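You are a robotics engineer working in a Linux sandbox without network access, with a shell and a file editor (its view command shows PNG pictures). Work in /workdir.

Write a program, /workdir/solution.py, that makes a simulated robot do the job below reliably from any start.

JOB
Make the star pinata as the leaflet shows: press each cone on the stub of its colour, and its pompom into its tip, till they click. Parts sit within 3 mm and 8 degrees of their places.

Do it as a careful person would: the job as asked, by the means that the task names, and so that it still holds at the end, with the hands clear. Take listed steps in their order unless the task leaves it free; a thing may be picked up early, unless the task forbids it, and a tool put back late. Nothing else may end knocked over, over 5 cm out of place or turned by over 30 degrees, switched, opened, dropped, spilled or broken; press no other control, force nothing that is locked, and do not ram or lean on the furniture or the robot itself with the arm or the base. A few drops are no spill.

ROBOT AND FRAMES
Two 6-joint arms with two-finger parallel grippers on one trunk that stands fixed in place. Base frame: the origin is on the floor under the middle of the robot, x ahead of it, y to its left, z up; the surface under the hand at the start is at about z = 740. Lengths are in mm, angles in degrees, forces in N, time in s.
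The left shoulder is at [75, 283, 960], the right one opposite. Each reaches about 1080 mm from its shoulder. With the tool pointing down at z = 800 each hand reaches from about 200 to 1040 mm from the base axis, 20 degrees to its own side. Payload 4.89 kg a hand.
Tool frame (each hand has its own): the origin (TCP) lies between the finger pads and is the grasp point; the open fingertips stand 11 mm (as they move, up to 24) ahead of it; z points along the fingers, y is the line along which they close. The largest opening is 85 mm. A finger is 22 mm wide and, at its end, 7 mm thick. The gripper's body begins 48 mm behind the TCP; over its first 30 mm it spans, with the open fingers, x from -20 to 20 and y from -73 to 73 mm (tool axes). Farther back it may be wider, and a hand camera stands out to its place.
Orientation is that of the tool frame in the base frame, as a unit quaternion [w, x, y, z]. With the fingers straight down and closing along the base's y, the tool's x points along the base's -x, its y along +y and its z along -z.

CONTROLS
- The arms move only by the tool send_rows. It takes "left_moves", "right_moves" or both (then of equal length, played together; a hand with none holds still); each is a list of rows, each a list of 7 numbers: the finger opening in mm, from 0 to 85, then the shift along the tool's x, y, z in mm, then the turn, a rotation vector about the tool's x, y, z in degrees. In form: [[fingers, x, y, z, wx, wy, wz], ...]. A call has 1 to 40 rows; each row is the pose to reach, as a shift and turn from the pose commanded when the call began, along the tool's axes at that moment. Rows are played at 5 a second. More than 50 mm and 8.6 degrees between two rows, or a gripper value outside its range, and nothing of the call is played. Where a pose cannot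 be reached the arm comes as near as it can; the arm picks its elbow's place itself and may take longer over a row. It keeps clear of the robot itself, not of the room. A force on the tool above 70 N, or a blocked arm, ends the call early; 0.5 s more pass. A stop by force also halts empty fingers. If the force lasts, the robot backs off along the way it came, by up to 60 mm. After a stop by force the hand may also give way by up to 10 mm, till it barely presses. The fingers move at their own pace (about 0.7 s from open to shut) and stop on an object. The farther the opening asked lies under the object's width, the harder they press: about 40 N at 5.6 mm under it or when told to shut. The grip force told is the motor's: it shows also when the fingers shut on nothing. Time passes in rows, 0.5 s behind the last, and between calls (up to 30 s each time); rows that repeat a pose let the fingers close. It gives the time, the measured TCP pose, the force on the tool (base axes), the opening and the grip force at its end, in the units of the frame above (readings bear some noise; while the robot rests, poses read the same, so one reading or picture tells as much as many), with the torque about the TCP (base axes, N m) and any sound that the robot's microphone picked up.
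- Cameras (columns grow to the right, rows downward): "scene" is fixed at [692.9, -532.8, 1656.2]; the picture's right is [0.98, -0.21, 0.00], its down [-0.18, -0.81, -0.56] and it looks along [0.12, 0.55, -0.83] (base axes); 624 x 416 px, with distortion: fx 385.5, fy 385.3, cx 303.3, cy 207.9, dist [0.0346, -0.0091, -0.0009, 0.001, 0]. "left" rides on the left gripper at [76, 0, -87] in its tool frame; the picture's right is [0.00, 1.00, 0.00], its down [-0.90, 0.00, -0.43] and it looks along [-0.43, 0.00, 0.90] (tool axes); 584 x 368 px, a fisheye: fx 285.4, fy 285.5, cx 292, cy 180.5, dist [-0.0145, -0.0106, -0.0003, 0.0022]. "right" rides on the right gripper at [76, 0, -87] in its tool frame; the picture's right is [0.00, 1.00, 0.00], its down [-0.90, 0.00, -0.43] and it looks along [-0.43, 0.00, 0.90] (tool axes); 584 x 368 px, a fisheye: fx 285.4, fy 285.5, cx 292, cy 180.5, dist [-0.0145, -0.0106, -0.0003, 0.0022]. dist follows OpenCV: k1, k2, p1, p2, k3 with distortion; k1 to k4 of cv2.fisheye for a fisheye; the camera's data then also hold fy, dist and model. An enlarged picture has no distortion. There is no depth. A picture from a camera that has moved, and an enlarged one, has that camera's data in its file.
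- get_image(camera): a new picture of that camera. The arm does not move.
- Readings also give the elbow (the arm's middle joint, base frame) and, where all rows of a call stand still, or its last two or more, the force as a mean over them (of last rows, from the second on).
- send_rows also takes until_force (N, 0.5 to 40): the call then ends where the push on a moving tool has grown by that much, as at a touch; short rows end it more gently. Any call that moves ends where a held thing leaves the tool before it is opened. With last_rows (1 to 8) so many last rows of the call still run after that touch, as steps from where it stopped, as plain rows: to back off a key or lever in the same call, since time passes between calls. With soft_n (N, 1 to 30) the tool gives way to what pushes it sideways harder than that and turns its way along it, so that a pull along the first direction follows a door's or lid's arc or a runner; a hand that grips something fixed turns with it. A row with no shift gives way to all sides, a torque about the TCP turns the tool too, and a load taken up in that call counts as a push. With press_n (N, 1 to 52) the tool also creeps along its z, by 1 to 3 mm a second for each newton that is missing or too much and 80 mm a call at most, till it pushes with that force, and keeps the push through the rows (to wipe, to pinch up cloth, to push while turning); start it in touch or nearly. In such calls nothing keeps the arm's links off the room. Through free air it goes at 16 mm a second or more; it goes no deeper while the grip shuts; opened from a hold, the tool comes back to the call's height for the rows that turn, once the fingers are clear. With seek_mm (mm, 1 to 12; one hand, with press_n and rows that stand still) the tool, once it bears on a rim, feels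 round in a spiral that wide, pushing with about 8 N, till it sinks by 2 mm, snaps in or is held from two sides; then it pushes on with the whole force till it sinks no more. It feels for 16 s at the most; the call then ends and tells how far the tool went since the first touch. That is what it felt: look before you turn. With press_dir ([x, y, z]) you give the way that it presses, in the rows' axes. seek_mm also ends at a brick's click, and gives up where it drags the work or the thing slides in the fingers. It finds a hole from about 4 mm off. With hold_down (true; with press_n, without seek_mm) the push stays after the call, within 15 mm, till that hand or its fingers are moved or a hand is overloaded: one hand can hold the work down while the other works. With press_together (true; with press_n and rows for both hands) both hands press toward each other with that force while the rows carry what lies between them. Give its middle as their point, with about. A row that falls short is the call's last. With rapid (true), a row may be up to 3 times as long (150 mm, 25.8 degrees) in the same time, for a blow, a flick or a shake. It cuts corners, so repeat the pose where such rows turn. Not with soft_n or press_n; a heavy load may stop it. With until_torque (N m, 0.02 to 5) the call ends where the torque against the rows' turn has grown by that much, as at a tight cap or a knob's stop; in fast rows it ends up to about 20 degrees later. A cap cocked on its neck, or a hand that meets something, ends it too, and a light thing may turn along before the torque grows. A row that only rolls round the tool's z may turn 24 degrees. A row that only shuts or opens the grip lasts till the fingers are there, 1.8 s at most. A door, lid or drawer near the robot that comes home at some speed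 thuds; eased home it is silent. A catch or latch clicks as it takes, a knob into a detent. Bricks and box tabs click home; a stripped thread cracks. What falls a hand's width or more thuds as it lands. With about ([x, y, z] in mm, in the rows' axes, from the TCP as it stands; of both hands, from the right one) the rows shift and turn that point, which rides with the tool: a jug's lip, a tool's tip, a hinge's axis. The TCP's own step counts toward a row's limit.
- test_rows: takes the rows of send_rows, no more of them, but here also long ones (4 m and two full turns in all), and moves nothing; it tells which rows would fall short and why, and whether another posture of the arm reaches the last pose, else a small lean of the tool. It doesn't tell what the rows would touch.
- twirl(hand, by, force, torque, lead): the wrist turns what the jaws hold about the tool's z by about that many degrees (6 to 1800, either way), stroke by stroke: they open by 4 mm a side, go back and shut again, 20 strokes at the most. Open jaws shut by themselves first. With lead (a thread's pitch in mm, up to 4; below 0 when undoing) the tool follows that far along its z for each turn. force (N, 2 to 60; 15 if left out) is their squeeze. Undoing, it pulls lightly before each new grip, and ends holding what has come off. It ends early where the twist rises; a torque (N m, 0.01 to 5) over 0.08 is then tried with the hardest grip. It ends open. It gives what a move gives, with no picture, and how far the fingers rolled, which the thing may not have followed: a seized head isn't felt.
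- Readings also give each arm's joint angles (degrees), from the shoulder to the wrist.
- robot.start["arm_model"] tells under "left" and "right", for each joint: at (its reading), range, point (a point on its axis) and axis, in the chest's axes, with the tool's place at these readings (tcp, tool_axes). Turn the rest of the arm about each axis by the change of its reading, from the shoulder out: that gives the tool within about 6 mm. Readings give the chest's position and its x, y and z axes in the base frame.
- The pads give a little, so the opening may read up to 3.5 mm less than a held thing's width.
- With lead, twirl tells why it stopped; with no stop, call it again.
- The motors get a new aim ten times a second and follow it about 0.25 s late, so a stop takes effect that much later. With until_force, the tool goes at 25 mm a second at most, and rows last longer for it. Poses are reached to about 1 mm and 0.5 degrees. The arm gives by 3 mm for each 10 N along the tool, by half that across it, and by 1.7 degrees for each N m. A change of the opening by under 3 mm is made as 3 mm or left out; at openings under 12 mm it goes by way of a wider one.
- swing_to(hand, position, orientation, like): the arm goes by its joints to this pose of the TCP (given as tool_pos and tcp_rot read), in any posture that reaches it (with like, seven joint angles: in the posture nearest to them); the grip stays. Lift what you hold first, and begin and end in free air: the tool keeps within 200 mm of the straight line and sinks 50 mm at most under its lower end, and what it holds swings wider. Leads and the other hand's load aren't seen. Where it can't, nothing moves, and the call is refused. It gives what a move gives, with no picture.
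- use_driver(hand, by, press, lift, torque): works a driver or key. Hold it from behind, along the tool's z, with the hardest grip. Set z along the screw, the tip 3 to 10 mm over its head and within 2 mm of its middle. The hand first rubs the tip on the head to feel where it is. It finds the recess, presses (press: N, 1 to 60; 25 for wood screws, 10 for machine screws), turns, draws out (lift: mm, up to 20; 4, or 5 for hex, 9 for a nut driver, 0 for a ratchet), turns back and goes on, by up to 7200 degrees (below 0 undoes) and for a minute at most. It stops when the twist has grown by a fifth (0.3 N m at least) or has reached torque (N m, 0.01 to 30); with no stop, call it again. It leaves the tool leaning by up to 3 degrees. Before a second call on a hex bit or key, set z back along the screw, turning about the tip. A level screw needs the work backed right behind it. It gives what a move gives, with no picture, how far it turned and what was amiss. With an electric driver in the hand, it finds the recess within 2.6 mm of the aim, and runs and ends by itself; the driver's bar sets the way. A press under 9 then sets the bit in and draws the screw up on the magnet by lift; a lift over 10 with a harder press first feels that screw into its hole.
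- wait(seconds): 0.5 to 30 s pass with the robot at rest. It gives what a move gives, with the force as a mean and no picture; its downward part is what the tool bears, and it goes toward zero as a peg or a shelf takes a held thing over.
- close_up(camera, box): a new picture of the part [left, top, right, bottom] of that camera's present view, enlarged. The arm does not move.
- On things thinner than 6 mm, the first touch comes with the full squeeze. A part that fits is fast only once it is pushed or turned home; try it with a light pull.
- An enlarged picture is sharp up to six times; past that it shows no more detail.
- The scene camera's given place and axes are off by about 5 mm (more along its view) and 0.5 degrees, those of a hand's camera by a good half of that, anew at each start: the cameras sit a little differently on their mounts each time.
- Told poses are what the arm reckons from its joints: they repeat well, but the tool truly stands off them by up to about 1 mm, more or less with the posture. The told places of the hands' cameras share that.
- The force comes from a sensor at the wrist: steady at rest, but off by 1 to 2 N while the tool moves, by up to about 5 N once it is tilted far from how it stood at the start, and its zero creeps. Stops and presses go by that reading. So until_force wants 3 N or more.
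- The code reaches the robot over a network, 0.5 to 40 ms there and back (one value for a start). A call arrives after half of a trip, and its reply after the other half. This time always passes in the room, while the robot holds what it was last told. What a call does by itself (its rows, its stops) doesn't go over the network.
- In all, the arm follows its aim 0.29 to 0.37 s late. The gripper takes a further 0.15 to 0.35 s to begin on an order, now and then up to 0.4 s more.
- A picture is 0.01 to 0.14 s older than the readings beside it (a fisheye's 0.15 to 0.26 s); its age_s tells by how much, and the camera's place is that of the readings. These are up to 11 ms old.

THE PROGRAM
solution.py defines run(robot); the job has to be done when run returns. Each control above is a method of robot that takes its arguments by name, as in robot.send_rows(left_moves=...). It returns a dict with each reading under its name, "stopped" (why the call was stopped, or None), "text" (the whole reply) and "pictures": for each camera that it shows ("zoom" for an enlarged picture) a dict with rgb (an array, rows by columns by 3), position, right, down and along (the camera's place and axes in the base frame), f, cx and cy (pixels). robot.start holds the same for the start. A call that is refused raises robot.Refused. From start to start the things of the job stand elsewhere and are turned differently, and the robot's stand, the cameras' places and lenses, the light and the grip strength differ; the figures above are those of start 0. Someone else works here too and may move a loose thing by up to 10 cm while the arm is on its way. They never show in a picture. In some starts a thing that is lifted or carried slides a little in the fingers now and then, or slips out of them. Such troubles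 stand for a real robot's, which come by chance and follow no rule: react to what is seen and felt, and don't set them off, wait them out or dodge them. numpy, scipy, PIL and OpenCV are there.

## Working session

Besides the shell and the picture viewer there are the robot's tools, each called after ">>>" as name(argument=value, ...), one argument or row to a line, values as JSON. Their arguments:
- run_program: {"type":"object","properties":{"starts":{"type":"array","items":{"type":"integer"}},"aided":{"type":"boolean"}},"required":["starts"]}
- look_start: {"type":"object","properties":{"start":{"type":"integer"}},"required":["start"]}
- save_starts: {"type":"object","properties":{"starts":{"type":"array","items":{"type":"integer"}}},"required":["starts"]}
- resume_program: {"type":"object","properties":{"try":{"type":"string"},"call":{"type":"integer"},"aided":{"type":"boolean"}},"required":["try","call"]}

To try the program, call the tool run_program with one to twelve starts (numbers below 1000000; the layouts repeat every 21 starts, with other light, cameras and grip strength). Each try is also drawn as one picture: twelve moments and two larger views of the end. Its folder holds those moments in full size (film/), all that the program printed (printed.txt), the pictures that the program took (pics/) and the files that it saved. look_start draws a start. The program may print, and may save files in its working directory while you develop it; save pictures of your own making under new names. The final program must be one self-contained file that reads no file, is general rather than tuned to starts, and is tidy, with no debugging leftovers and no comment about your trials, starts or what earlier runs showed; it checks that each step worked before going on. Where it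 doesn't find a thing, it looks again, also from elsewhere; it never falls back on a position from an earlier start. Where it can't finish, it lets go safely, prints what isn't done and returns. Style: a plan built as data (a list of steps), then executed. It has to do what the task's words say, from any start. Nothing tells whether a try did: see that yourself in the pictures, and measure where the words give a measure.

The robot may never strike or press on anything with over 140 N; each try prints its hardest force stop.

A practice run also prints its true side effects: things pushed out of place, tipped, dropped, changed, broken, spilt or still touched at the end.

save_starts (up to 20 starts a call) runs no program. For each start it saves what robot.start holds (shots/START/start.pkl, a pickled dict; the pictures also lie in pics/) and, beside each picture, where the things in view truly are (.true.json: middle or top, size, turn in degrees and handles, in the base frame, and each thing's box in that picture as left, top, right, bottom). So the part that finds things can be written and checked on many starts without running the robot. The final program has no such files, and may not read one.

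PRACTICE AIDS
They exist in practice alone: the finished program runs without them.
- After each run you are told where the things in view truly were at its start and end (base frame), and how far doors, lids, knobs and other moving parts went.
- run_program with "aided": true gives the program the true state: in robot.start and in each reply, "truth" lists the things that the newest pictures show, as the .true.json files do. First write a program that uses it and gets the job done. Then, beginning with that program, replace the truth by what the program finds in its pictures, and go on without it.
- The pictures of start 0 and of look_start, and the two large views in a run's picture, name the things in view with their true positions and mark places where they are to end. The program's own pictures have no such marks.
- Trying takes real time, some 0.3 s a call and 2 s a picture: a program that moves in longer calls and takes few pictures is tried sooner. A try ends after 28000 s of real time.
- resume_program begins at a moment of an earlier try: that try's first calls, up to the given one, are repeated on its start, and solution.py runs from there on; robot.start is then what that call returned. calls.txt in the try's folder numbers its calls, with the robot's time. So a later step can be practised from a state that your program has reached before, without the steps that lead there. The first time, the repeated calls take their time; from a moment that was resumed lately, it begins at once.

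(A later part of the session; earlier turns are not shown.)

```bash
cd /workdir; cat src/40_find.py
```

```text
# ------------------------------------------------------------------ finding things

WORK_AREA = ((520.0, -760.0), (1120.0, 760.0))  # what the arms can reach of the table's level


def blobs(view, colour, level, least, most):
    """Middles, on the given level, of the colour's patches that measure least to most mm2."""
    _, _, stats, middles = cv2.connectedComponentsWithStats(view.mask[colour] * (view.hidden == 0).astype(np.uint8))
    for area, pixel in zip(stats[1:, cv2.CC_STAT_AREA], middles[1:]):
        point = view.on_level(pixel, level)
        inside = (point[:2] > WORK_AREA[0]).all() and (point[:2] < WORK_AREA[1]).all()
        if inside and least < area / view.scale(point) ** 2 < most:
            yield pixel


def find_pot(views, fitted, height):
    """The pot's pose, from the colours of its stubs or cones; None if it isn't in the views."""
    out = {colour: 100.0 if ("cone", colour) in fitted else 66.0 for colour in COLOURS}
    yaws = np.radians(np.arange(0, 360, 5.0))
    offsets = np.array(list(itertools.product(np.arange(-24, 25, 4.0), repeat=2)))
    best, best_score = None, 0.5
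    for view in views:
        for pixel in blobs(view, TOP, height + out[TOP], 600, 9000):
            middles = np.c_[view.on_level(pixel, height + out[TOP])[:2] + offsets, np.full(len(offsets), height)]
            score, count = 0.0, 1.0
            for colour in COLOURS:
                for x, y, z in stub_pose(colour, out[colour]).apply(revolve([(0, 9.0)], 4)):
                    turned = np.c_[x * np.cos(yaws) - y * np.sin(yaws), x * np.sin(yaws) + y * np.cos(yaws), z + 0 * yaws]
                    for other in views:
                        pixels = other.project(middles[:, None] + turned)
                        shown = other.sample(other.hidden, pixels, 1) == 0
                        score, count = score + shown * other.sample(other.mask[colour], pixels), count + shown
            score = score / np.maximum(count, 20)
            if score.max() > best_score:
                i, j = np.unravel_index(np.argmax(score), score.shape)
                best, best_score = pot_pose(*middles[i, :2], math.degrees(yaws[j]), height), score.max()
    if best is None:
        return None
    return slid(best, fit_outlines(views, [pot_pieces(fitted)], lambda x: [slid(best, x)], [8, 8, 8], (9, 5, 2.5, 1.2)).x)


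def guesses(view, kind, colour):
    """Poses that a part may have if it makes one of the view's patches of its colour."""
    if kind == "pompom":
        for pixel in blobs(view, colour, TABLE + BALL, 200, 1500):
            for lift in (0.0, BOARDS[kind][1]):
                yield Pose(view.on_level(pixel, TABLE + BALL + lift), np.eye(3))
        return
    for pixel in blobs(view, colour, TABLE + 25, 500, 6000):
        yield Pose(view.on_level(pixel, TABLE + 45) - 38 * UP, np.eye(3))
        for azimuth in range(0, 360, 15):
            yield Pose(view.on_level(pixel, TABLE + 21), frame(heading(azimuth, -7))).backed(48)


def refit(views, kind, colour, pose, reaches, spread=(6.0, 10.0)):
    """The pose near the given one at which a cone or a pompom's ball fits the pictures best."""
    points = OUTLINE["cone"] if kind == "cone" else OUTLINE["ball"]
    shift, lean = spread
    rise = shift if len(views) > 1 else min(shift, 3.0 if kind == "cone" else 1.0)
    fit = fit_outlines(views, [[(points, colour)]], lambda x: [nudged(pose, x)],
                       [shift, shift, rise] + [lean if kind == "cone" else 1e-3] * 2, reaches)
    return nudged(pose, fit.x)


def find_part(views, kind, colour, prior=None):
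    """The pose of a loose part and how like it the pictures are there (a pompom's axis stays open)."""
    points = OUTLINE["cone"] if kind == "cone" else OUTLINE["ball"]

    def rated(poses):
        scores = [likeness(views, pose.apply(points), colour) or 0.0 for pose in poses]
        return [(scores[i], poses[i]) for i in np.argsort(scores)[::-1] if scores[i] > 0.2]

    poses = [pose for view in views for pose in guesses(view, kind, colour)]
    tries = [pose for _, pose in rated(poses)[:3]] + [pose for _, pose in rated([prior] if prior else [])]
    fits = rated([refit(views, kind, colour, pose, (9, 5, 2.5, 1.5)) for pose in tries])
    return fits[0] if fits else (0.0, None)


def fringe_lines(view, centre, colour):
    """Normals, line directions and weights of the slits and tiers seen on a pompom's ball."""
    scale = view.scale(centre)
    grey = cv2.GaussianBlur(np.log(view.rgb.max(2) + 0.03), (0, 0), max(0.6, 0.1 * scale))
    gx, gy = cv2.Scharr(grey, -1, 1, 0), cv2.Scharr(grey, -1, 0, 1)
    tensor = cv2.GaussianBlur(np.dstack([gx * gx - gy * gy, 2 * gx * gy, gx * gx + gy * gy]), (0, 0), max(0.8, 0.3 * scale))
    normals = DIRECTIONS[DIRECTIONS @ unit(view.camera.p - centre) > 0.42]
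    points = centre + normals * (BALL + FRINGE) / 2
    shown = view.sees(points) & (view.sample(cv2.erode(view.mask[colour], np.ones((5, 5))), view.project(points)) > 0)
    if shown.sum() < 30:
        return np.zeros((0, 7))
    normals, pixels = normals[shown], view.project(points[shown])
    a, b, power = view.sample(tensor, pixels).T + 1e-9
    turn = 0.5 * np.arctan2(b, a)
    lines = np.cross(np.cross(view.rays(pixels), view.rays(pixels + np.c_[-np.sin(turn), np.cos(turn)])), normals)
    weight = (a * a + b * b) / power ** 2 * np.minimum(np.sqrt(power / np.median(power)), 2)
    return np.c_[normals, lines / np.linalg.norm(lines, axis=1, keepdims=True), weight]


def fringe_score(axes, lines):
    """How well the fringe runs along the meridians and parallels about each axis (at most 1)."""
    u, v = axes @ lines[:, 3:6].T, axes @ np.cross(lines[:, :3], lines[:, 3:6]).T
    return (2 * ((u * u - v * v) / (u * u + v * v + 1e-3)) ** 2 - 1) @ lines[:, 6] / (lines[:, 6].sum() + 1e-9)


def peg_score(view, centre, colour, axes):
    """Evidence in one view for a peg that points against each of the axes."""
    spine = centre - axes[:, None] * np.linspace(BALL_FLAT + 1.5, PEG_END - 2.5, 9)[None, :, None]
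    sight = spine - view.camera.p
    sight /= np.linalg.norm(sight, axis=2, keepdims=True)
    across = np.cross(sight, axes[:, None])
    breadth = np.linalg.norm(across, axis=2)
    across /= breadth[..., None] + 1e-9
    depth = ((spine - centre) * sight).sum(2)
    clear = np.linalg.norm(spine - centre - depth[..., None] * sight, axis=2) > FRINGE + 0.5
    shown = (clear | (depth < 0)) & (view.sample(view.hidden, view.project(spine), 1) == 0)
    grey = np.log(view.rgb + 0.04)
    steps = []
    for side in (across, -across):
        inner, middle, outer, beyond = (view.sample(grey, view.project(spine + side * (PEG_RADIUS + out)))
                                        for out in (-1.6, -0.55, 0.55, 1.6))
        steps.append(np.linalg.norm(middle - outer, axis=2)
                     - 0.35 * np.linalg.norm(outer - beyond, axis=2) - 0.1 * np.linalg.norm(inner - middle, axis=2))
    first, second = np.clip(np.array(steps) / 0.2, 0, 1)
    tinted = view.sample(view.mask[colour], view.project(spine))
    evidence = np.where(clear, (0.3 * (first + second) + np.minimum(first, second) - 0.5) * breadth, 0.5) - 1.2 * tinted
    return (evidence * shown).mean(1)


def find_axis(views, centre, colour, plausible):
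    """A pompom's axis from its fringe and its peg; plausible(axes) rates axes beforehand."""
    lines = np.vstack([fringe_lines(view, centre, colour) for view in views])
    coarse = DIRECTIONS[::2]
    rating = fringe_score(coarse, lines[::2]) + plausible(coarse)
    grid = np.array(list(itertools.product(np.arange(-14, 14.1, 1.4), repeat=2)))
    options = []
    for _ in range(3):
        seed = coarse[np.argmax(rating)]
        rating[coarse @ seed > 0.93] = -np.inf
        axes = np.c_[np.tan(np.radians(grid)), np.ones(len(grid))] @ frame(seed).T
        axes /= np.linalg.norm(axes, axis=1, keepdims=True)
        score = fringe_score(axes, lines) + plausible(axes) + sum(peg_score(view, centre, colour, axes) for view in views)
        options.append((score.max(), axes[np.argmax(score)]))
    return max(options, key=lambda option: option[0])[1]


def resting_axes(centre):
    """Rates a resting pompom's axes: the peg can't reach into the table; mostly it lies on it or stands."""
    def plausible(axes):
        tip = centre[2] - PEG_END * axes[:, 2]
        return 0.15 * (np.abs(tip - TABLE - 2) < 3) - 2.0 * (tip < TABLE - 3) - 0.3 * (tip > centre[2] + 14)
    return plausible


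def top_view(view, low, high, level, step):
    """The pixels of a level grid (rows along x, columns along y) and which of them are in sight."""
    x, y = np.meshgrid(np.arange(low[0], high[0], step), np.arange(low[1], high[1], step), indexing="ij")
    pixels = view.project(np.dstack([x, y, np.full_like(x, level)]))
    return pixels, view.sample(view.hidden, pixels, 1) == 0


def board_corners(kind, pose, layers=(0.0,)):
    """Corners of a board, whose pose lies in the middle of its top."""
    side, thickness = BOARDS[kind]
    return pose.apply([(x * side / 2, y * side / 2, -depth * thickness) for x in (-1, 1) for y in (-1, 1) for depth in layers])


def find_board(views, kind, near):
    """A board's pose about a place: it is a little yellower than the table and has sharp edges."""
    (side, thickness), step = BOARDS[kind], 2.0
    low, level = near[:2] - 290, TABLE + thickness
    tint, sharp, count = 0.0, 0.0, 1e-3
    for view in views:
        pixels, shown = top_view(view, low, low + 580, level, step)
        wood = shown & (view.sample(cv2.erode(view.mask["wood"], np.ones((3, 3))), pixels) > 0)
        if wood.sum() < 2000:
            continue
        red, green, blue = cv2.split(cv2.GaussianBlur(view.sample(view.rgb, pixels), (0, 0), 0.7))
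        yellow = (green - blue) / np.maximum(red - blue, 0.02)
        grey = np.log(green + 0.03)
        detail = grey - cv2.GaussianBlur(grey, (0, 0), 1.5)
        slopes = np.dstack([cv2.Sobel(detail, -1, 0, 1), cv2.Sobel(detail, -1, 1, 0)])
        tint = tint + wood * np.clip((yellow - np.median(yellow[wood])) / 0.1, -0.6, 1.2)
        sharp = sharp + wood[..., None] * slopes / 0.12
        count = count + wood
    if np.ndim(count) == 0:
        return None
    tint, sharp = tint / count, sharp / count[..., None]
    x, y = np.meshgrid(*[np.arange(-90, 91) * step] * 2, indexing="ij")
    best, best_score = None, 0.15
    for yaw in np.arange(0, 90, 1.5):
        ahead, left = heading(yaw)[:2], heading(yaw + 90)[:2]
        u, v = np.abs(x * ahead[0] + y * ahead[1]), np.abs(x * left[0] + y * left[1])
        out = np.maximum(u, v) - side / 2
        band = np.clip(-out / step, -1, 1) * (np.abs(out) < 20)
        score = cv2.filter2D(tint, -1, band / (band > 0).sum(), borderType=cv2.BORDER_CONSTANT)
        for normal, part in ((ahead, u >= v), (left, u < v)):
            line = np.clip(1 - np.abs(out) / step, 0, 1) * part
            score += cv2.filter2D(np.minimum(np.abs(sharp @ normal), 1), -1, 0.35 * line / line.sum(),
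                                  borderType=cv2.BORDER_CONSTANT)
        if score.max() > best_score:
            middle = low + step * np.array(np.unravel_index(np.argmax(score), score.shape))
            best, best_score = Pose(np.r_[middle, level], spin([0, 0, yaw])), score.max()
    return best


def largest_patch(views, name, low, high, closing):
    """The convex outline (x, y) of the largest patch of a colour on the table's level."""
    step, found = 4.0, False
    for view in views:
        pixels, shown = top_view(view, low, high, TABLE, step)
        patch = (shown & (view.sample(view.mask[name], pixels) > 0)).astype(np.uint8)
        found = found | (cv2.morphologyEx(patch, cv2.MORPH_OPEN, np.ones((closing, closing))) > 0)
    count, labels, stats, _ = cv2.connectedComponentsWithStats(found.astype(np.uint8))
    if count < 2 or stats[1:, cv2.CC_STAT_AREA].max() < 400:
        return None
    cells = np.argwhere(labels == 1 + np.argmax(stats[1:, cv2.CC_STAT_AREA]))
    return cv2.convexHull((cells * step + low).astype(np.float32))


def find_table(views):
    return largest_patch(views, "wood", np.array([400.0, -1000.0]), (1200.0, 1000.0), 6)


def find_leaflet(views):
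    """The leaning leaflet as a box (pose, half sizes), from its lower edge on the table."""
    outline = largest_patch(views, "white", np.array([850.0, -600.0]), (1300.0, 700.0), 3)
    if outline is None:
        return None
    corners = cv2.approxPolyDP(outline, 10, True)[:, 0].astype(float)
    sides = [(a, b) for a, b in zip(corners, np.roll(corners, -1, 0))
             if abs((b - a)[1]) > abs((b - a)[0]) and min(a[0], b[0]) < corners[:, 0].min() + 30]
    if not sides:
        return None
    first, second = sorted(max(sides, key=lambda side: norm(side[1] - side[0])), key=lambda corner: corner[0])
    width, height, lean = LEAFLET
    along = np.r_[unit(second - first), 0.0]
    upward = heading(azimuth_of(along) - math.copysign(90, along[1]), 90 - lean)
    middle = np.r_[first, TABLE] + along * width / 2 + upward * height / 2
    return Pose(middle, frame(upward, along)), np.array([width / 2 + 15, 12.0, height / 2 + 10])
```

```bash
cd /workdir; cat src/50_plan.py
```

```text
# ------------------------------------------------------------------ planning

class World:
    """What is known of the things on the table. A part is named (kind, colour)."""

    def __init__(self):
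        self.pot, self.fitted, self.loose = None, [], {}
        self.boards, self.leaflet, self.table = {}, None, None

    def seat(self, part):
        """The pose of a part that is home."""
        return self.pot.times(stub_pose(part[1], SEAT[part[0]]))

    def joint(self, part):
        """Where a part first meets what takes it."""
        seat = self.seat(part)
        return seat.p + seat.z * (OVERLAP["cone"] if part[0] == "cone" else -BALL_FLAT)

    def inland(self, point):
        """How far a point lies inside the table's edge."""
        return cv2.pointPolygonTest(self.table, (float(point[0]), float(point[1])), True)

    def solids(self, skip=(), hands=(), floor=TABLE):
        solids = Solids(floor)
        if self.pot and "pot" not in skip:
            solids.add_pot(self.pot, [part for part in self.fitted if part not in skip])
        for part, pose in self.loose.items():
            if part not in skip:
                solids.add_part(part[0], pose)
        for kind, pose in self.boards.items():
            side, thickness = BOARDS[kind]
            solids.boxes.append((pose.backed(thickness / 2), np.array([side, side, thickness]) / 2))
        if self.leaflet:
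            solids.boxes.append(self.leaflet)
        for hand in hands:
            solids.balls += list(hand.bulk())
        return solids

    def covers(self):
        """Convex bodies that stand in the way of a look for loose parts."""
        bodies = [points * 1.06 for points, _ in pot_pieces(self.fitted)]
        bodies += [sphere(100) * (POT_RADIUS + 5), revolve([(-POT_HEIGHT, POT_RADIUS + 2), (-50.0, 25.0)])]
        bodies = [self.pot.apply(points) for points in bodies]
        if self.leaflet:
            pose, half = self.leaflet
            bodies.append(pose.apply(list(itertools.product(*zip(-half, half)))))
        return bodies


def within_reach(arm, pose):
    """The pose, drawn towards the arm's base as far as it takes to reach it."""
    inward = unit((arm.base - pose.p) * [1, 1, 0])
    return next((pose.shifted(inward * by) for by in range(0, 301, 20) if arm.reaches(pose.shifted(inward * by))), None)


def rest_pose(hand):
    return Pose(np.array([500.0, 400.0 * hand.arm.side, 1100.0]), frame(-UP, heading(180)))


def room_at(hand, solids, poses, gap, least=0.0):
    """The least clearance of hand and arm at the poses, or the first one under least; -inf out of reach."""
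    room = math.inf
    for pose in poses:
        room = min(room, solids.clearance(hand.balls(pose, gap)) if hand.arm.reaches(pose) else -math.inf)
        if room < least:
            break
    return room


def find_route(hand, goal, opening, solids):
    """Poses to pass on a clear way to the goal, the goal included; None if there is none."""
    start, gap = hand.pose, hand.gap

    def room(pose, gaps):
        if not hand.arm.reaches(pose, 4.0):
            return -math.inf
        return min(solids.clearance(hand.balls(pose, each, hand.load)) for each in gaps)

    first, last, known = room(start, [gap]), room(goal, [opening]), {}

    def clear(a, b):
        if (id(a), id(b)) not in known:
            at, count = hand.arm.path(a, b, 20.0, 8.0)
            gaps = {gap, opening} if b is goal else {gap}
            known[id(a), id(b)] = all(
                room(pose, gaps) > min(15, max(first, -30) + 0.2 * norm(pose.p - start.p), last + 0.2 * norm(pose.p - goal.p)) - 1.5
                for pose in map(at, np.linspace(0, 1, count + 1)[1:]))
        return known[id(a), id(b)]

    def raised(pose, height):
        return pose if pose.p[2] > height - 20 else within_reach(hand.arm, Pose(np.r_[pose.p[:2], height], pose.R))

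    def rows(route):
        return sum(5 + hand.arm.path(a, b, 42.0, 7.5)[1] for a, b in zip([start] + route, route))

    if clear(start, goal):
        return [goal]
    routes, rest = [], rest_pose(hand)
    leave, arrive = start.backed(70), goal.backed(70)
    for height in (900, 960, 1020, 1080, 1140):
        up, down = raised(start, height), raised(goal, height)
        routes += [[up], [down], [up, down], [leave, down], [up, arrive], [up, rest, down],
                   [leave, raised(leave, height), down], [leave, raised(leave, height), raised(arrive, height), arrive]]
    routes = [[pose for pose, before in zip(route, [start] + route) if pose is not before and pose is not goal] + [goal]
              for route in routes + [[leave], [arrive], [leave, arrive]] if all(route)]
    return next((route for route in sorted(routes, key=rows) if all(map(clear, [start] + route, route))), None)


def viewpoints(hand, target, wishes, solids, rolls=(0, 45, -45, 90, -90, 135, -135)):
    """Tool poses, best first, for a look at the target; wishes are (cost, direction, distance)."""
    now, toward = hand.pose, unit((hand.arm.base - target) * [1, 1, 0]) - 0.5 * UP
    options = []
    for cost, direction, distance in wishes:
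        hindrance = max(0.0, 16 - solids.distance(target + np.outer(np.arange(40, distance, 10), direction)).min()) / 8
        for roll in rolls:
            pose = hand.aim(target, direction, distance, spin(direction * roll) @ toward)
            if hand.arm.reaches(pose):
                effort = abs(hand.arm.roll(pose) - hand.arm.roll(now)) + angle(pose.z, now.z) + norm(pose.p - now.p) / 6
                options.append((cost + hindrance + effort / 250, pose))
    ranked = (pose for _, pose in sorted(options, key=lambda option: option[0]))
    return (pose for pose in ranked if room_at(hand, solids, [pose], hand.gap) > 20)


def load_pose(tool, pose):
    """A part's pose in the tool frame, with its free roll set so that its x faces the hand."""
    held = tool.inverse().times(pose)
    return Pose(held.p, frame(held.z, -UP - [0.01, 0, 0]))


def setting_pose(world, part, load, hand, helper, opening, near=None):
    """(cost, tool pose with the load at its seat) that leaves room and lets both cameras see; or None."""
    kind, seat, joint = part[0], world.seat(part), world.joint(part)
    solids, eye = world.solids(hands=[helper]), helper.pose.times(helper.mount).p
    sight = joint + seat.z * (80 if kind == "cone" else 20) + np.outer(np.arange(8, 140, 4.0), unit(eye - joint))
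    options, best = [], None
    for turn in range(-180, 180, 10):
        tool = Pose(seat.p, seat.R @ spin([0, 0, turn])).times(load.inverse())
        if tool.z[2] < -0.05 and hand.arm.reaches(tool):
            joints, own = hand.arm.joints(tool), unit(tool.times(hand.mount).p - joint)
            apart = angle(own, eye - joint)
            cost = angle(tool.z, -UP) / 120 + abs(joints[5]) / 400 + abs(joints[4] - 90) / 150
            cost += max(0, 55 - min(apart, 180 - apart)) / 25 + (kind == "pompom") * max(0, 55 - angle(own, seat.z)) / 25
            options.append((cost + (norm(spin_of(near.R.T @ tool.R)) / 25 if near else 0), tool))
    for cost, tool in sorted(options, key=lambda option: option[0]):
        if best and cost > best[0]:
            break
        outside = tool.shifted(seat.z * (OVERLAP[kind] + 14))
        room = room_at(hand, solids, [tool.shifted(-2 * seat.z), outside, tool.backed(25), tool.backed(50)], opening, least=2.5)
        if room > 2.5:
            skin = outside.apply(hand_balls(opening)[::3, :3])
            cost += max(0, 6 - room) / 10 + max(0, 8 - np.linalg.norm(skin[:, None] - sight, axis=2).min()) / 6
            best = (cost, tool) if not best or cost < best[0] else best
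    return best


Grasp = namedtuple("Grasp", "cost tool opening width direct")


def grasp_options(kind, pose):
    """Ways to pinch a part across its axis: (cost, tool pose, opening, width at the pads, the way's name)."""
    axis, down = pose.z, frame(pose.z, -UP)[:, 0]
    upright = angle(axis, UP) < 25
    rolls = range(-180, 180, 15) if upright else (0, 10, -10, 20, -20, 32, -32, 45, -45)
    # A spot is (place on the axis, its way ahead of the tool's origin, its way off the pads' middle, cost).
    if kind == "cone":
        leans, easiest = ((28, 36, 45, 60), 36) if upright else ((50, 60, 68, 76, 85, 95, 105, 120), 76)
        spots = ((14, 10, 0, 0.0), (15, 16, 0, 0.15), (24, 17, 0, 0.7), (38, 19, 0, 1.1), (52, 20, 0, 1.5))
        twists, margins = (0, 180), ((7.0, 0.0), (4.0, 0.5))
    else:
        leans, easiest = ((0, 14, 28), 28) if upright else ((40, 53, 66, 80, 95, 110), 66)
        spots = ((0, 18, 0, 0.0), (0, 20, 0, 0.4), (0, 20, 4.5, 1.0), (0, 20, -4.5, 1.0), (0, 21.5, 0, 2.5))
        twists = (180, 0) if upright else (180, 160, -160, 135, -135, 110, -110, 90, -90, 65, -65, 30, -30, 0)
        margins = ((5.0, 0.0), (3.0, 0.5))
    for lean, roll in itertools.product(leans, rolls):
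        side, c, s = spin(axis * roll) @ down, math.cos(math.radians(lean)), math.sin(math.radians(lean))
        plain = frame(side * s - axis * c, axis * s + side * c)
        tilt = angle(plain[:, 2], -UP)
        for twist in twists if tilt < 60 else ():
            axes = plain @ spin([0, 0, twist])
            cost = abs(lean - easiest) / 60 + tilt / 100 + min(abs(wrap(twist - twists[0])) / 50, 0.6)
            cost += 0 if upright else abs(roll) / 50
            for (place, ahead, off, spot_cost), (margin, tight_cost) in itertools.product(spots, margins):
                width = 2 * (cone_radius(place - 11) if kind == "cone" else BALL)
                tool = Pose(pose.p + axis * place - axes @ [off, 0, ahead], axes)
                yield cost + spot_cost + tight_cost, tool, width + 2 * margin, width, (lean, twist, place, ahead, off)


def choose_grasp(world, part, pose, hand, helper=None, steady=False):
    """The best clear grasp; it is direct if the part can be set on from it while the helper looks on."""
    solids, itself = world.solids(skip=[part], hands=[hand.rig.other(hand)]), Solids(-math.inf)
    itself.add_part(part[0], pose)
    now, settings, options, best = hand.pose, {}, [], None
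    for cost, tool, *rest in grasp_options(part[0], pose):
        turn = angle(tool.z, now.z) + angle(tool.R[:, 0], now.R[:, 0])
        options.append((cost + turn / (60 if steady else 900), tool, *rest))
    for cost, tool, opening, width, way in sorted(options, key=lambda option: option[0]):
        if best and cost > best.cost:
            break
        fingers = placed(hand_balls(opening), tool)
        if solids.clearance(fingers[fingers[:, 3] == 0]) < 1.5 or itself.clearance(fingers) < 1.5:
            continue
        poses = [tool.backed(by) for by in (0, 12, 30, APPROACH)]
        room = min(room_at(hand, solids, poses, opening), room_at(hand, solids, [tool, tool.shifted(LIFT * UP)], width - 2),
                   itself.clearance(placed(hand_balls(width), tool)) + 4)
        if room < 1.5:
            continue
        cost += 0.3 * max(0, 4 - room) + 0.1 * max(0, 7 - room_at(hand, solids, poses[:1], opening))
        if helper and way not in settings and (not best or cost < best.cost):
            settings[way] = setting_pose(world, part, load_pose(tool, pose), hand, helper, width + RELEASE)
        cost += 0 if not helper else settings[way][0] if settings.get(way) else 3.0
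        if not best or cost < best.cost:
            best = Grasp(cost, tool, opening, width, bool(settings.get(way)))
    return best


def landing_poses(world, part, hand, worker):
    """Tool poses, best first, that lay the held part on a free spot in the worker's easy reach."""
    kind, load = hand.load
    around, solids = world.solids(floor=-math.inf), world.solids(hands=[hand.rig.other(hand)])
    spots = np.array(list(itertools.product(np.arange(640, 960, 20.0), np.arange(-600, 601, 20.0), [TABLE + 15])))
    free = around.distance(spots) - (60 if kind == "cone" else 28)
    far = np.linalg.norm((spots - worker.arm.base)[:, :2], axis=1)
    off = worker.arm.side * (spots[:, 1] - world.pot.p[1])
    inland = np.array([world.inland(spot) for spot in spots])
    costs = (np.maximum(0, 40 - free) / 20 + np.maximum(0, far - 780) / 50 + np.maximum(0, 230 - off) / 40
             + np.maximum(0, 120 - inland) / 30 + np.linalg.norm(spots - hand.pose.p, axis=1) / 500)
    rests = [(-11.0, 46.0), (90.0, 0.0)] if kind == "cone" else [(24.0, 0.0), (0.0, 0.0), (-20.0, 0.0), (60.0, 0.0)]
    options = []
    for index in [i for i in np.argsort(costs) if free[i] > 12 and inland[i] > 70][:6]:
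        home = azimuth_of(worker.arm.base - spots[index]) + (0 if kind == "cone" else 180)
        for (order, (rise, middle)), azimuth, roll in itertools.product(enumerate(rests), range(-180, 180, 30), range(-90, 91, 15)):
            axis = heading(home + azimuth, rise)
            pose = Pose(spots[index] - axis * middle, frame(axis, UP + 1e-2 * heading(home + azimuth + 180)) @ spin([0, 0, roll]))
            lowest = placed(part_balls(kind), pose)
            tool = pose.shifted(UP * (TABLE + 1.0 - (lowest[:, 2] - lowest[:, 3]).min())).times(load.inverse())
            if angle(tool.z, -UP) < 55:
                options.append((costs[index] + 0.6 * order + angle(tool.z, -UP) / 60 + max(0, abs(azimuth) - 60) / 90, tool))
    ranked = (tool for _, tool in sorted(options, key=lambda option: option[0]))
    return (tool for tool in ranked
            if room_at(hand, solids, [tool, tool.backed(APPROACH), tool.shifted(LIFT * UP)], hand.gap + RELEASE) > 1.5)


def choose_station(world, kind, hands):
    """Where the pot serves best: in both hands' reach and away from the parts of this kind."""
    pot = world.pot.p
    others, leaflet = world.solids(skip=["pot"], floor=-math.inf), Solids(-math.inf)
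    leaflet.boxes = [world.leaflet] if world.leaflet else []
    waiting = np.array([pose.p + pose.z * 40 * (kind == "cone") for part, pose in world.loose.items() if part[0] == kind] or [pot + 999])

    def room(points):
        return np.minimum(others.distance(points - UP * (POT_HEIGHT - 5)) - POT_RADIUS, others.distance(points) - 90)

    spots = np.array(list(itertools.product(np.arange(660, 860, 10.0), np.arange(-200, 201, 10.0), [pot[2]])))
    apart = np.linalg.norm((spots[:, None] - waiting)[..., :2], axis=2).min(1)
    costs = (np.maximum(0, 250 - apart) + 1.2 * np.abs(spots[:, 0] - 750) + 0.15 * np.linalg.norm(spots - pot, axis=1)
             + 2 * np.maximum(0, 35 - room(spots)) + 3 * np.maximum(0, 220 - leaflet.distance(spots + 60 * UP)))
    for spot in spots[np.argsort(costs)]:
        above = Pose(np.r_[spot[:2], pot[2] + 215], frame(-UP, heading(180)))
        way = room(np.linspace(pot, spot, 12))
        if (way[-1] > 10 and way.min() > min(6, way[0] - 1) and world.inland(spot) > POT_RADIUS + 25
                and all(hand.arm.reaches(above) for hand in hands)):
            return spot
    return None


def pot_grip(world, azimuth, tilt=0.0):
    """(tool pose, width, way down) for a hold on the top stub or its cone; the camera faces the azimuth."""
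    capped = ("cone", TOP) in world.fitted
    height, width, way = (SEAT["cone"] + 27, 2 * cone_radius(27), 70.0) if capped else (FLANGE[1][0] + 1.5, 2 * PLUG[0][1], 40.0)
    z = heading(azimuth + 180, tilt - 90)
    tips = world.pot.p + UP * (height + 11 * math.sin(math.radians(tilt)))
    return Pose(tips - z * fingertip(width), frame(z, heading(azimuth))), width, way


def pot_path(pot, place, turn, tool):
    """Tool poses that slide the held pot to a place and turn it by so many degrees."""
    count = max(2, math.ceil(max(norm(place - pot.p) / 18, abs(turn) / 7.5)))
    pace = np.r_[0.3, 0.7, np.ones(count - 2), 0.7, 0.3]
    grip = pot.inverse().times(tool)
    return [slid(pot, np.r_[(place - pot.p)[:2], turn] * t).times(grip) for t in np.cumsum(pace) / pace.sum()]


def follows(arm, poses):
    """Whether the arm reaches all poses without its last joint passing its stop."""
    return all(map(arm.reaches, poses)) and np.abs(np.diff([arm.roll(pose) for pose in poses])).max(initial=0) < 60
```

```bash
cd /workdir; cat work/lib.py work/fake.py work/t10.py work/t11.py work/dev_collect.py work/t7.py
```

```text
import pickle,sys,time,glob
_src=''.join(open(f).read() for f in sorted(glob.glob('/workdir/src/*.py')))
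exec(compile(_src,'solution','exec'))
D=pickle.load(open('/workdir/runs/011_start0/data.pkl','rb'))
ERR={'left':np.zeros(6),'right':np.zeros(6)}
def mk(s):
    v=View(s['pic'],s['side'],ERR[s['side']])
    for side,(pose,gap) in s['poses'].items():
        v.hide(Pose(*pose),finger_boxes(gap)+BODY_BOXES[:1 if side==s['side'] else 4],s['target'])
    return v
def draw(v,bodies,col=(255,255,255)):
    im=(v.rgb[...,::-1]*255).astype(np.uint8).copy()
    im[v.hidden>0]//=2
    for pts in bodies:
        h=cv2.convexHull(np.clip(v.project(pts),-1e4,1e4).astype(np.float32))
        cv2.polylines(im,[np.round(h*8).astype(np.int32)],True,col,1,cv2.LINE_AA,3)
    return im
def sheet(ims,cols,name='/workdir/work/t.png',size=None):
    if size: ims=[cv2.resize(i,(size,size),interpolation=cv2.INTER_AREA) for i in ims]
    ims=list(ims)
    while len(ims)%cols: ims.append(np.zeros_like(ims[0]))
    cv2.imwrite(name,np.vstack([np.hstack(ims[i:i+cols]) for i in range(0,len(ims),cols)]))
np.set_printoptions(precision=2,suppress=True,linewidth=170)
import json
def truth(s):
    T={}
    for c in ['scene','left','right']:
        for t in json.load(open(f'/workdir/shots/{s}/pics/000_{c}.true.json'))['things']: T[t['name']]=t
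    return T
def start_views(s):
    st=pickle.load(open(f'/workdir/shots/{s}/start.pkl','rb')); out=[]
    for side in ('left','right'):
        p=st['pictures'][side]; f=330.; W,H=1100,700; c=(W/2,H/2-60)
        K=np.array([[p['f'],0,p['cx']],[0,p['fy'],p['cy']],[0,0,1]])
        # a virtual camera that looks 15 degrees further ahead
        Rv=spin([-14,0,0]); cam=camera_pose(p); 
        m1,m2=cv2.fisheye.initUndistortRectifyMap(K,np.array(p['dist'],float),Rv.T,np.array([[f,0,c[0]],[0,f,c[1]],[0,0,1]]),(W,H),cv2.CV_32FC1)
        R=cam.R@Rv
        v=View(dict(rgb=cv2.remap(p['rgb'],m1,m2,cv2.INTER_CUBIC),position=p['position'],right=R[:,0],down=R[:,1],along=R[:,2],f=f,cx=c[0],cy=c[1]),side,np.zeros(6))
        v.hidden[cv2.remap(np.ones(p['rgb'].shape[:2],np.uint8),m1,m2,cv2.INTER_NEAREST)==0]=1
        w,x,y,z=st[side+'_tcp_rot']
        v.hide(Pose(np.array(st[side+'_tool_pos']),Rotation.from_quat([x,y,z,w]).as_matrix()),finger_boxes(85)+BODY_BOXES[:1],None)
        out.append(v)
    return out
exec(open('/workdir/work/lib.py').read())
class FakeRobot:
    Refused=RuntimeError
    def __init__(s,n): s.start=pickle.load(open(f'/workdir/shots/{n}/start.pkl','rb'))
def put(hand,pose,gap=None):
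    x,y,z,w=Rotation.from_matrix(pose.R).as_quat()
    hand.rig.state[hand.side+'_tool_pos']=pose.p; hand.rig.state[hand.side+'_tcp_rot']=[w,x,y,z]
    if gap is not None: hand.rig.state[hand.side+'_finger_gap']=gap
def true_world(n,seed=0):
    import os
    T=truth(n); W=World(); rng=np.random.default_rng(seed*100+n)
    t=T['papered pinata pot']; W.pot=pot_pose(*t['centre'][:2],t['yaw']+120)
    cache=f'/workdir/work/d/w{n}.pkl'
    if not os.path.exists(cache):
        vs=start_views(n); b={}
        for k in BOARDS:
            near=np.median([T[c+' '+k]['centre'] for c in COLOURS],axis=0); b[k]=tuple(find_board(vs,k,near))
        lf=find_leaflet(vs)
        pickle.dump((b,None if lf is None else (tuple(lf[0]),lf[1]),find_table(vs)),open(cache,'wb'))
    b,lf,W.table=pickle.load(open(cache,'rb'))
    for k in BOARDS:
        t=T.get(k+' board'); W.boards[k]=Pose(np.array([*t['centre'][:2],740+BOARDS[k][1]]),spin([0,0,t['yaw']])) if t else Pose(*b[k])
    W.leaflet=None if lf is None or lf[0][0][0]<1100 else (Pose(*lf[0]),lf[1])
    for c in COLOURS:
        t=T[c+' cone']; a=heading(t['yaw']-90,90-t['tilt']); W.loose['cone',c]=Pose(np.array(t['centre'])-45.9*a,frame(a))
        t=T[c+' pompom']; S=Solids(-1e9); S.boxes=W.solids().boxes[1:2]
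        best=None
        for k in range(200):
            a=heading(rng.uniform(0,360),90-t['tilt']); P=Pose(np.array(t['centre'])+7*a,frame(a))
            if t['tilt']: P.p[2]=753.5
            cl=S.clearance(placed(part_balls('pompom'),P))
            if t['tilt']>80: cl=-abs(S.distance((P.p-a*26)[None])[0]-2)
            if best is None or cl>best[0]: best=(cl,P)
            if cl>-0.3 or t['tilt']==0: break
        W.loose['pompom',c]=best[1]
    return W
exec(open('/workdir/work/fake.py').read())
def observer_wishes(side,top):
    return [(abs(d)/60+abs(r-r0)/40+abs(dist-260)/200,heading(side*(az+d),r),dist) for az,r0 in ([(225,25)] if top else [(SERVING+90,38)]) for d in (0,15,-15,30) for r in (r0,r0+12) for dist in (260,310)]
for n in map(int,sys.argv[1:]):
    rig=Rig(FakeRobot(n)); W=true_world(n); H=rig.hands
    for h in H.values(): put(h,rest_pose(h),60)
    print('== start',n,W.pot.p[:2],'leaflet',W.leaflet is not None)
    for step in PLAN:
        t0=time.time()
        if step[0]=='station':
            spot=choose_station(W,step[1],H.values()); print('  station',spot)
            W.pot=Pose(spot,W.pot.R)
        if step[0]!='fit': continue
        part=step[1:]; pose=W.loose[part]
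        w=H['left'] if pose.p[1]>W.pot.p[1] else H['right']; h=rig.other(w); side=w.arm.side
        put(w,rest_pose(w),57)
        if part[1]!=TOP: W.pot=pot_pose(*W.pot.p[:2],side*SERVING+60*RING.index(part[1]))
        if part[0]=='pompom' and part[1]!=TOP: put(h,pot_grip(W,side*HOLDING)[0],40)
        else: put(h,next(viewpoints(h,W.joint(part),observer_wishes(side,part[1]==TOP),W.solids(hands=[w]),rolls=(0,45,-45))),60)
        g=choose_grasp(W,part,pose,w,h)
        msg=''
        if g:
            L=load_pose(g.tool,pose); 
            msg='cost %.1f %s lean %.0f flip %+.1f tilt %.0f at %s open %.0f'%(g.cost,'direct' if g.direct else 'SHIFT',angle(-L.z,UP),L.z[0],angle(g.tool.z,-UP),L.p,g.opening)
            r=find_route(w,g.tool.backed(APPROACH),g.opening,W.solids(hands=[h])); msg+=' route %s'%(len(r) if r else None)
            put(w,g.tool.shifted(LIFT*UP),g.width); w.load=(part[0],L); del W.loose[part]
            if g.direct:
                c,tool=setting_pose(W,part,L,w,h,g.width+RELEASE); seat=W.seat(part)
                r=find_route(w,tool.shifted(seat.z*(OVERLAP[part[0]]+14)),g.width,W.solids(hands=[h]))
                msg+=' set %.1f turn %.0f route %s'%(c,azimuth_of(seat.R.T@tool.times(L).R[:,0]),len(r) if r else None)
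            else:
                tool=next(landing_poses(W,part,w,w),None); msg+=' landing %s'%(None if tool is None else (tool.times(L).p,round(angle(tool.times(L).z,UP))),)
            w.load=None
        else: del W.loose[part]; msg='NO GRASP'
        print('  ',part[0][:3],part[1][:3],pose.p.round(),round(angle(pose.z,UP)),msg,'%.1fs'%(time.time()-t0))
        W.fitted.append(part)
exec(open('/workdir/work/fake.py').read())
rig=Rig(FakeRobot(4)); W=true_world(4); w,h=rig.hands['left'],rig.hands['right']
put(h,rest_pose(h)); put(w,rest_pose(w),57); part=('cone','pink'); pose=W.loose[part]; W.pot=pot_pose(750,0,112+240)
for c in ('orange','blue','green','red','purple'): del W.loose['cone',c]; W.fitted.append(('cone',c))
g=choose_grasp(W,part,pose,w,h); goal=g.tool.backed(45); print(w.arm.joints(goal),w.arm.joints(w.pose))
at,count=w.arm.path(w.pose,goal,20,8)
for t in np.linspace(0,1,count+1): print(w.arm.joints(at(t)),W.solids(hands=[h]).clearance(w.balls(at(t),58)))

import pickle
def run(robot):
    rig = Rig(robot); L, R = rig.hands["left"], rig.hands["right"]
    T={t['name']:t for t in robot.start['truth']}
    D={'survey':[],'calib':[],'pompom':{},'cone':{}}
    def shot(h,target=None,half=None):
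        v=h.look(target,half)
        for t in rig.state.get('truth',[]): T.setdefault(t['name'],t)
        return dict(pic=rig.state['pictures']['zoom'],side=h.side,poses={s:(tuple(k.pose),k.gap) for s,k in rig.hands.items()},target=target)
    def park(h): h.move(Pose(np.array([480,h.arm.side*400,1100.]),frame(-UP,[-1,0,0])))
    park(R)
    c=np.array(T['papered pinata pot']['centre'],float)+[0,0,30]
    for h in (L,R):
        s=h.arm.side
        for y in (400,130):
            h.move(Pose(np.array([680,s*y,1150.]),frame(heading(0,-84),[-1,0,0])),settle=2); D['survey'].append(shot(h))
        home=azimuth_of(h.arm.base-c)
        for az,el,dist,roll in ((0,58,360,0),(-40*s,50,250,-50*s),(40*s,55,280,60*s),(0,42,230,0)):
            d=heading(home+az,el); pose=h.aim(c,d,dist,spin(d*roll)@UP*-1)
            if not h.arm.reaches(pose): print('no reach',az); continue
            h.move(pose,settle=2); D['calib'].append(shot(h,c,88))
        h.move(h.pose.shifted([0,0,80]))
        for kind,half,dist in ((('cone',85,270),) if h is L else (('pompom',40,210),)):
            for col in (list(COLOURS) if kind=='pompom' else ['orange','red','yellow']):
                if f'{col} {kind}' not in T: continue
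                t=np.array(T[f'{col} {kind}']['centre'],float); home=azimuth_of(h.arm.base-t); D[kind][col]=[]
                for az in (50,-50):
                    pose=h.aim(t,heading(home+az,62),dist,heading(home))
                    if not h.arm.reaches(pose) or norm((pose.p-c)[:2])<140: print('no reach',col,az); continue
                    h.move(pose,settle=2); D[kind][col].append(shot(h,t,half))
        h.move(h.pose.shifted([0,0,60])); park(h)
    D['truth']=T
    pickle.dump(D,open('data.pkl','wb'))
exec(open('/workdir/work/lib.py').read())
def test(vs,T,tag):
    t0=time.time()
    pot=find_pot(vs,[],830.)
    tp=T['papered pinata pot']
    print(tag,'pot',None if pot is None else (pot.p[:2]-tp['centre'][:2],round(wrap(azimuth_of(pot.R[:,0])-tp['yaw']-120),1)),'%.1fs'%(time.time()-t0),end=' ')
    bodies=[]
    if pot is not None:
        bodies=[pot.apply(p) for p,_ in pot_pieces([])]+[pot.apply(sphere(200)*57),pot.apply(revolve([(-90,57),(-80,57),(-50,25)]))]
    v2=[v.without(bodies) for v in vs]; P={}
    for kind in ('cone','pompom'):
        o=[]
        for c in COLOURS:
            sc,p=find_part(v2,kind,c); t=T.get(c+' '+kind)
            if p is None: o.append(c[:2]+' NONE'); continue
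            if sc>0.4: P[kind,c]=p
            mid=p.p+p.z*45.9 if kind=='cone' else p.p-[0,0,7 if t['tilt']==0 else 0]
            o.append('%s %.2f %.0f'%(c[:2],sc,norm(mid-t['centre']))+('/%.0f'%(angle(p.z,UP)-t['tilt']) if kind=='cone' else ''))
        print('\n    ',kind,' | '.join(o),end='')
        near=np.median([p.p for (k,c),p in P.items() if k==kind],axis=0)
        b=find_board(v2,kind,near); t=T.get(kind+' board')
        print('   board',None if b is None else (b.p[:2] if t is None else b.p[:2]-t['centre'][:2],round((azimuth_of(b.R[:,0])-(t['yaw'] if t else 0)+45)%90-45,1)),'' if t else '(abs)',end='')
        if b: bodies.append(board_corners(kind,b))
    tab=find_table(v2); lf=find_leaflet(v2)
    print('\n     table',None if tab is None else (tab[:,0].min(0),tab[:,0].max(0)),'leaflet',None if lf is None else (lf[0].p,round(azimuth_of(lf[0].R[:,0]))),'%.1fs'%(time.time()-t0))
    bodies+=[p.apply(OUTLINE['cone' if k=='cone' else 'ball']) for (k,c),p in P.items()]
    if lf: bodies.append(lf[0].apply(list(itertools.product(*[(-h,h) for h in lf[1]]))))
    return [draw(v,bodies) for v in vs]
if __name__=='__main__':
    x=pickle.load(open('work/cal0.pkl','rb')); ERR['left']=x[4:10]; ERR['right']=x[10:16]
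    sheet(test([mk(s) for s in D['survey']],truth(0),'survey'),2)
    for s in map(int,sys.argv[1:]): sheet(test(start_views(s),truth(s),s),1,f'work/d/s{s}.png')
```

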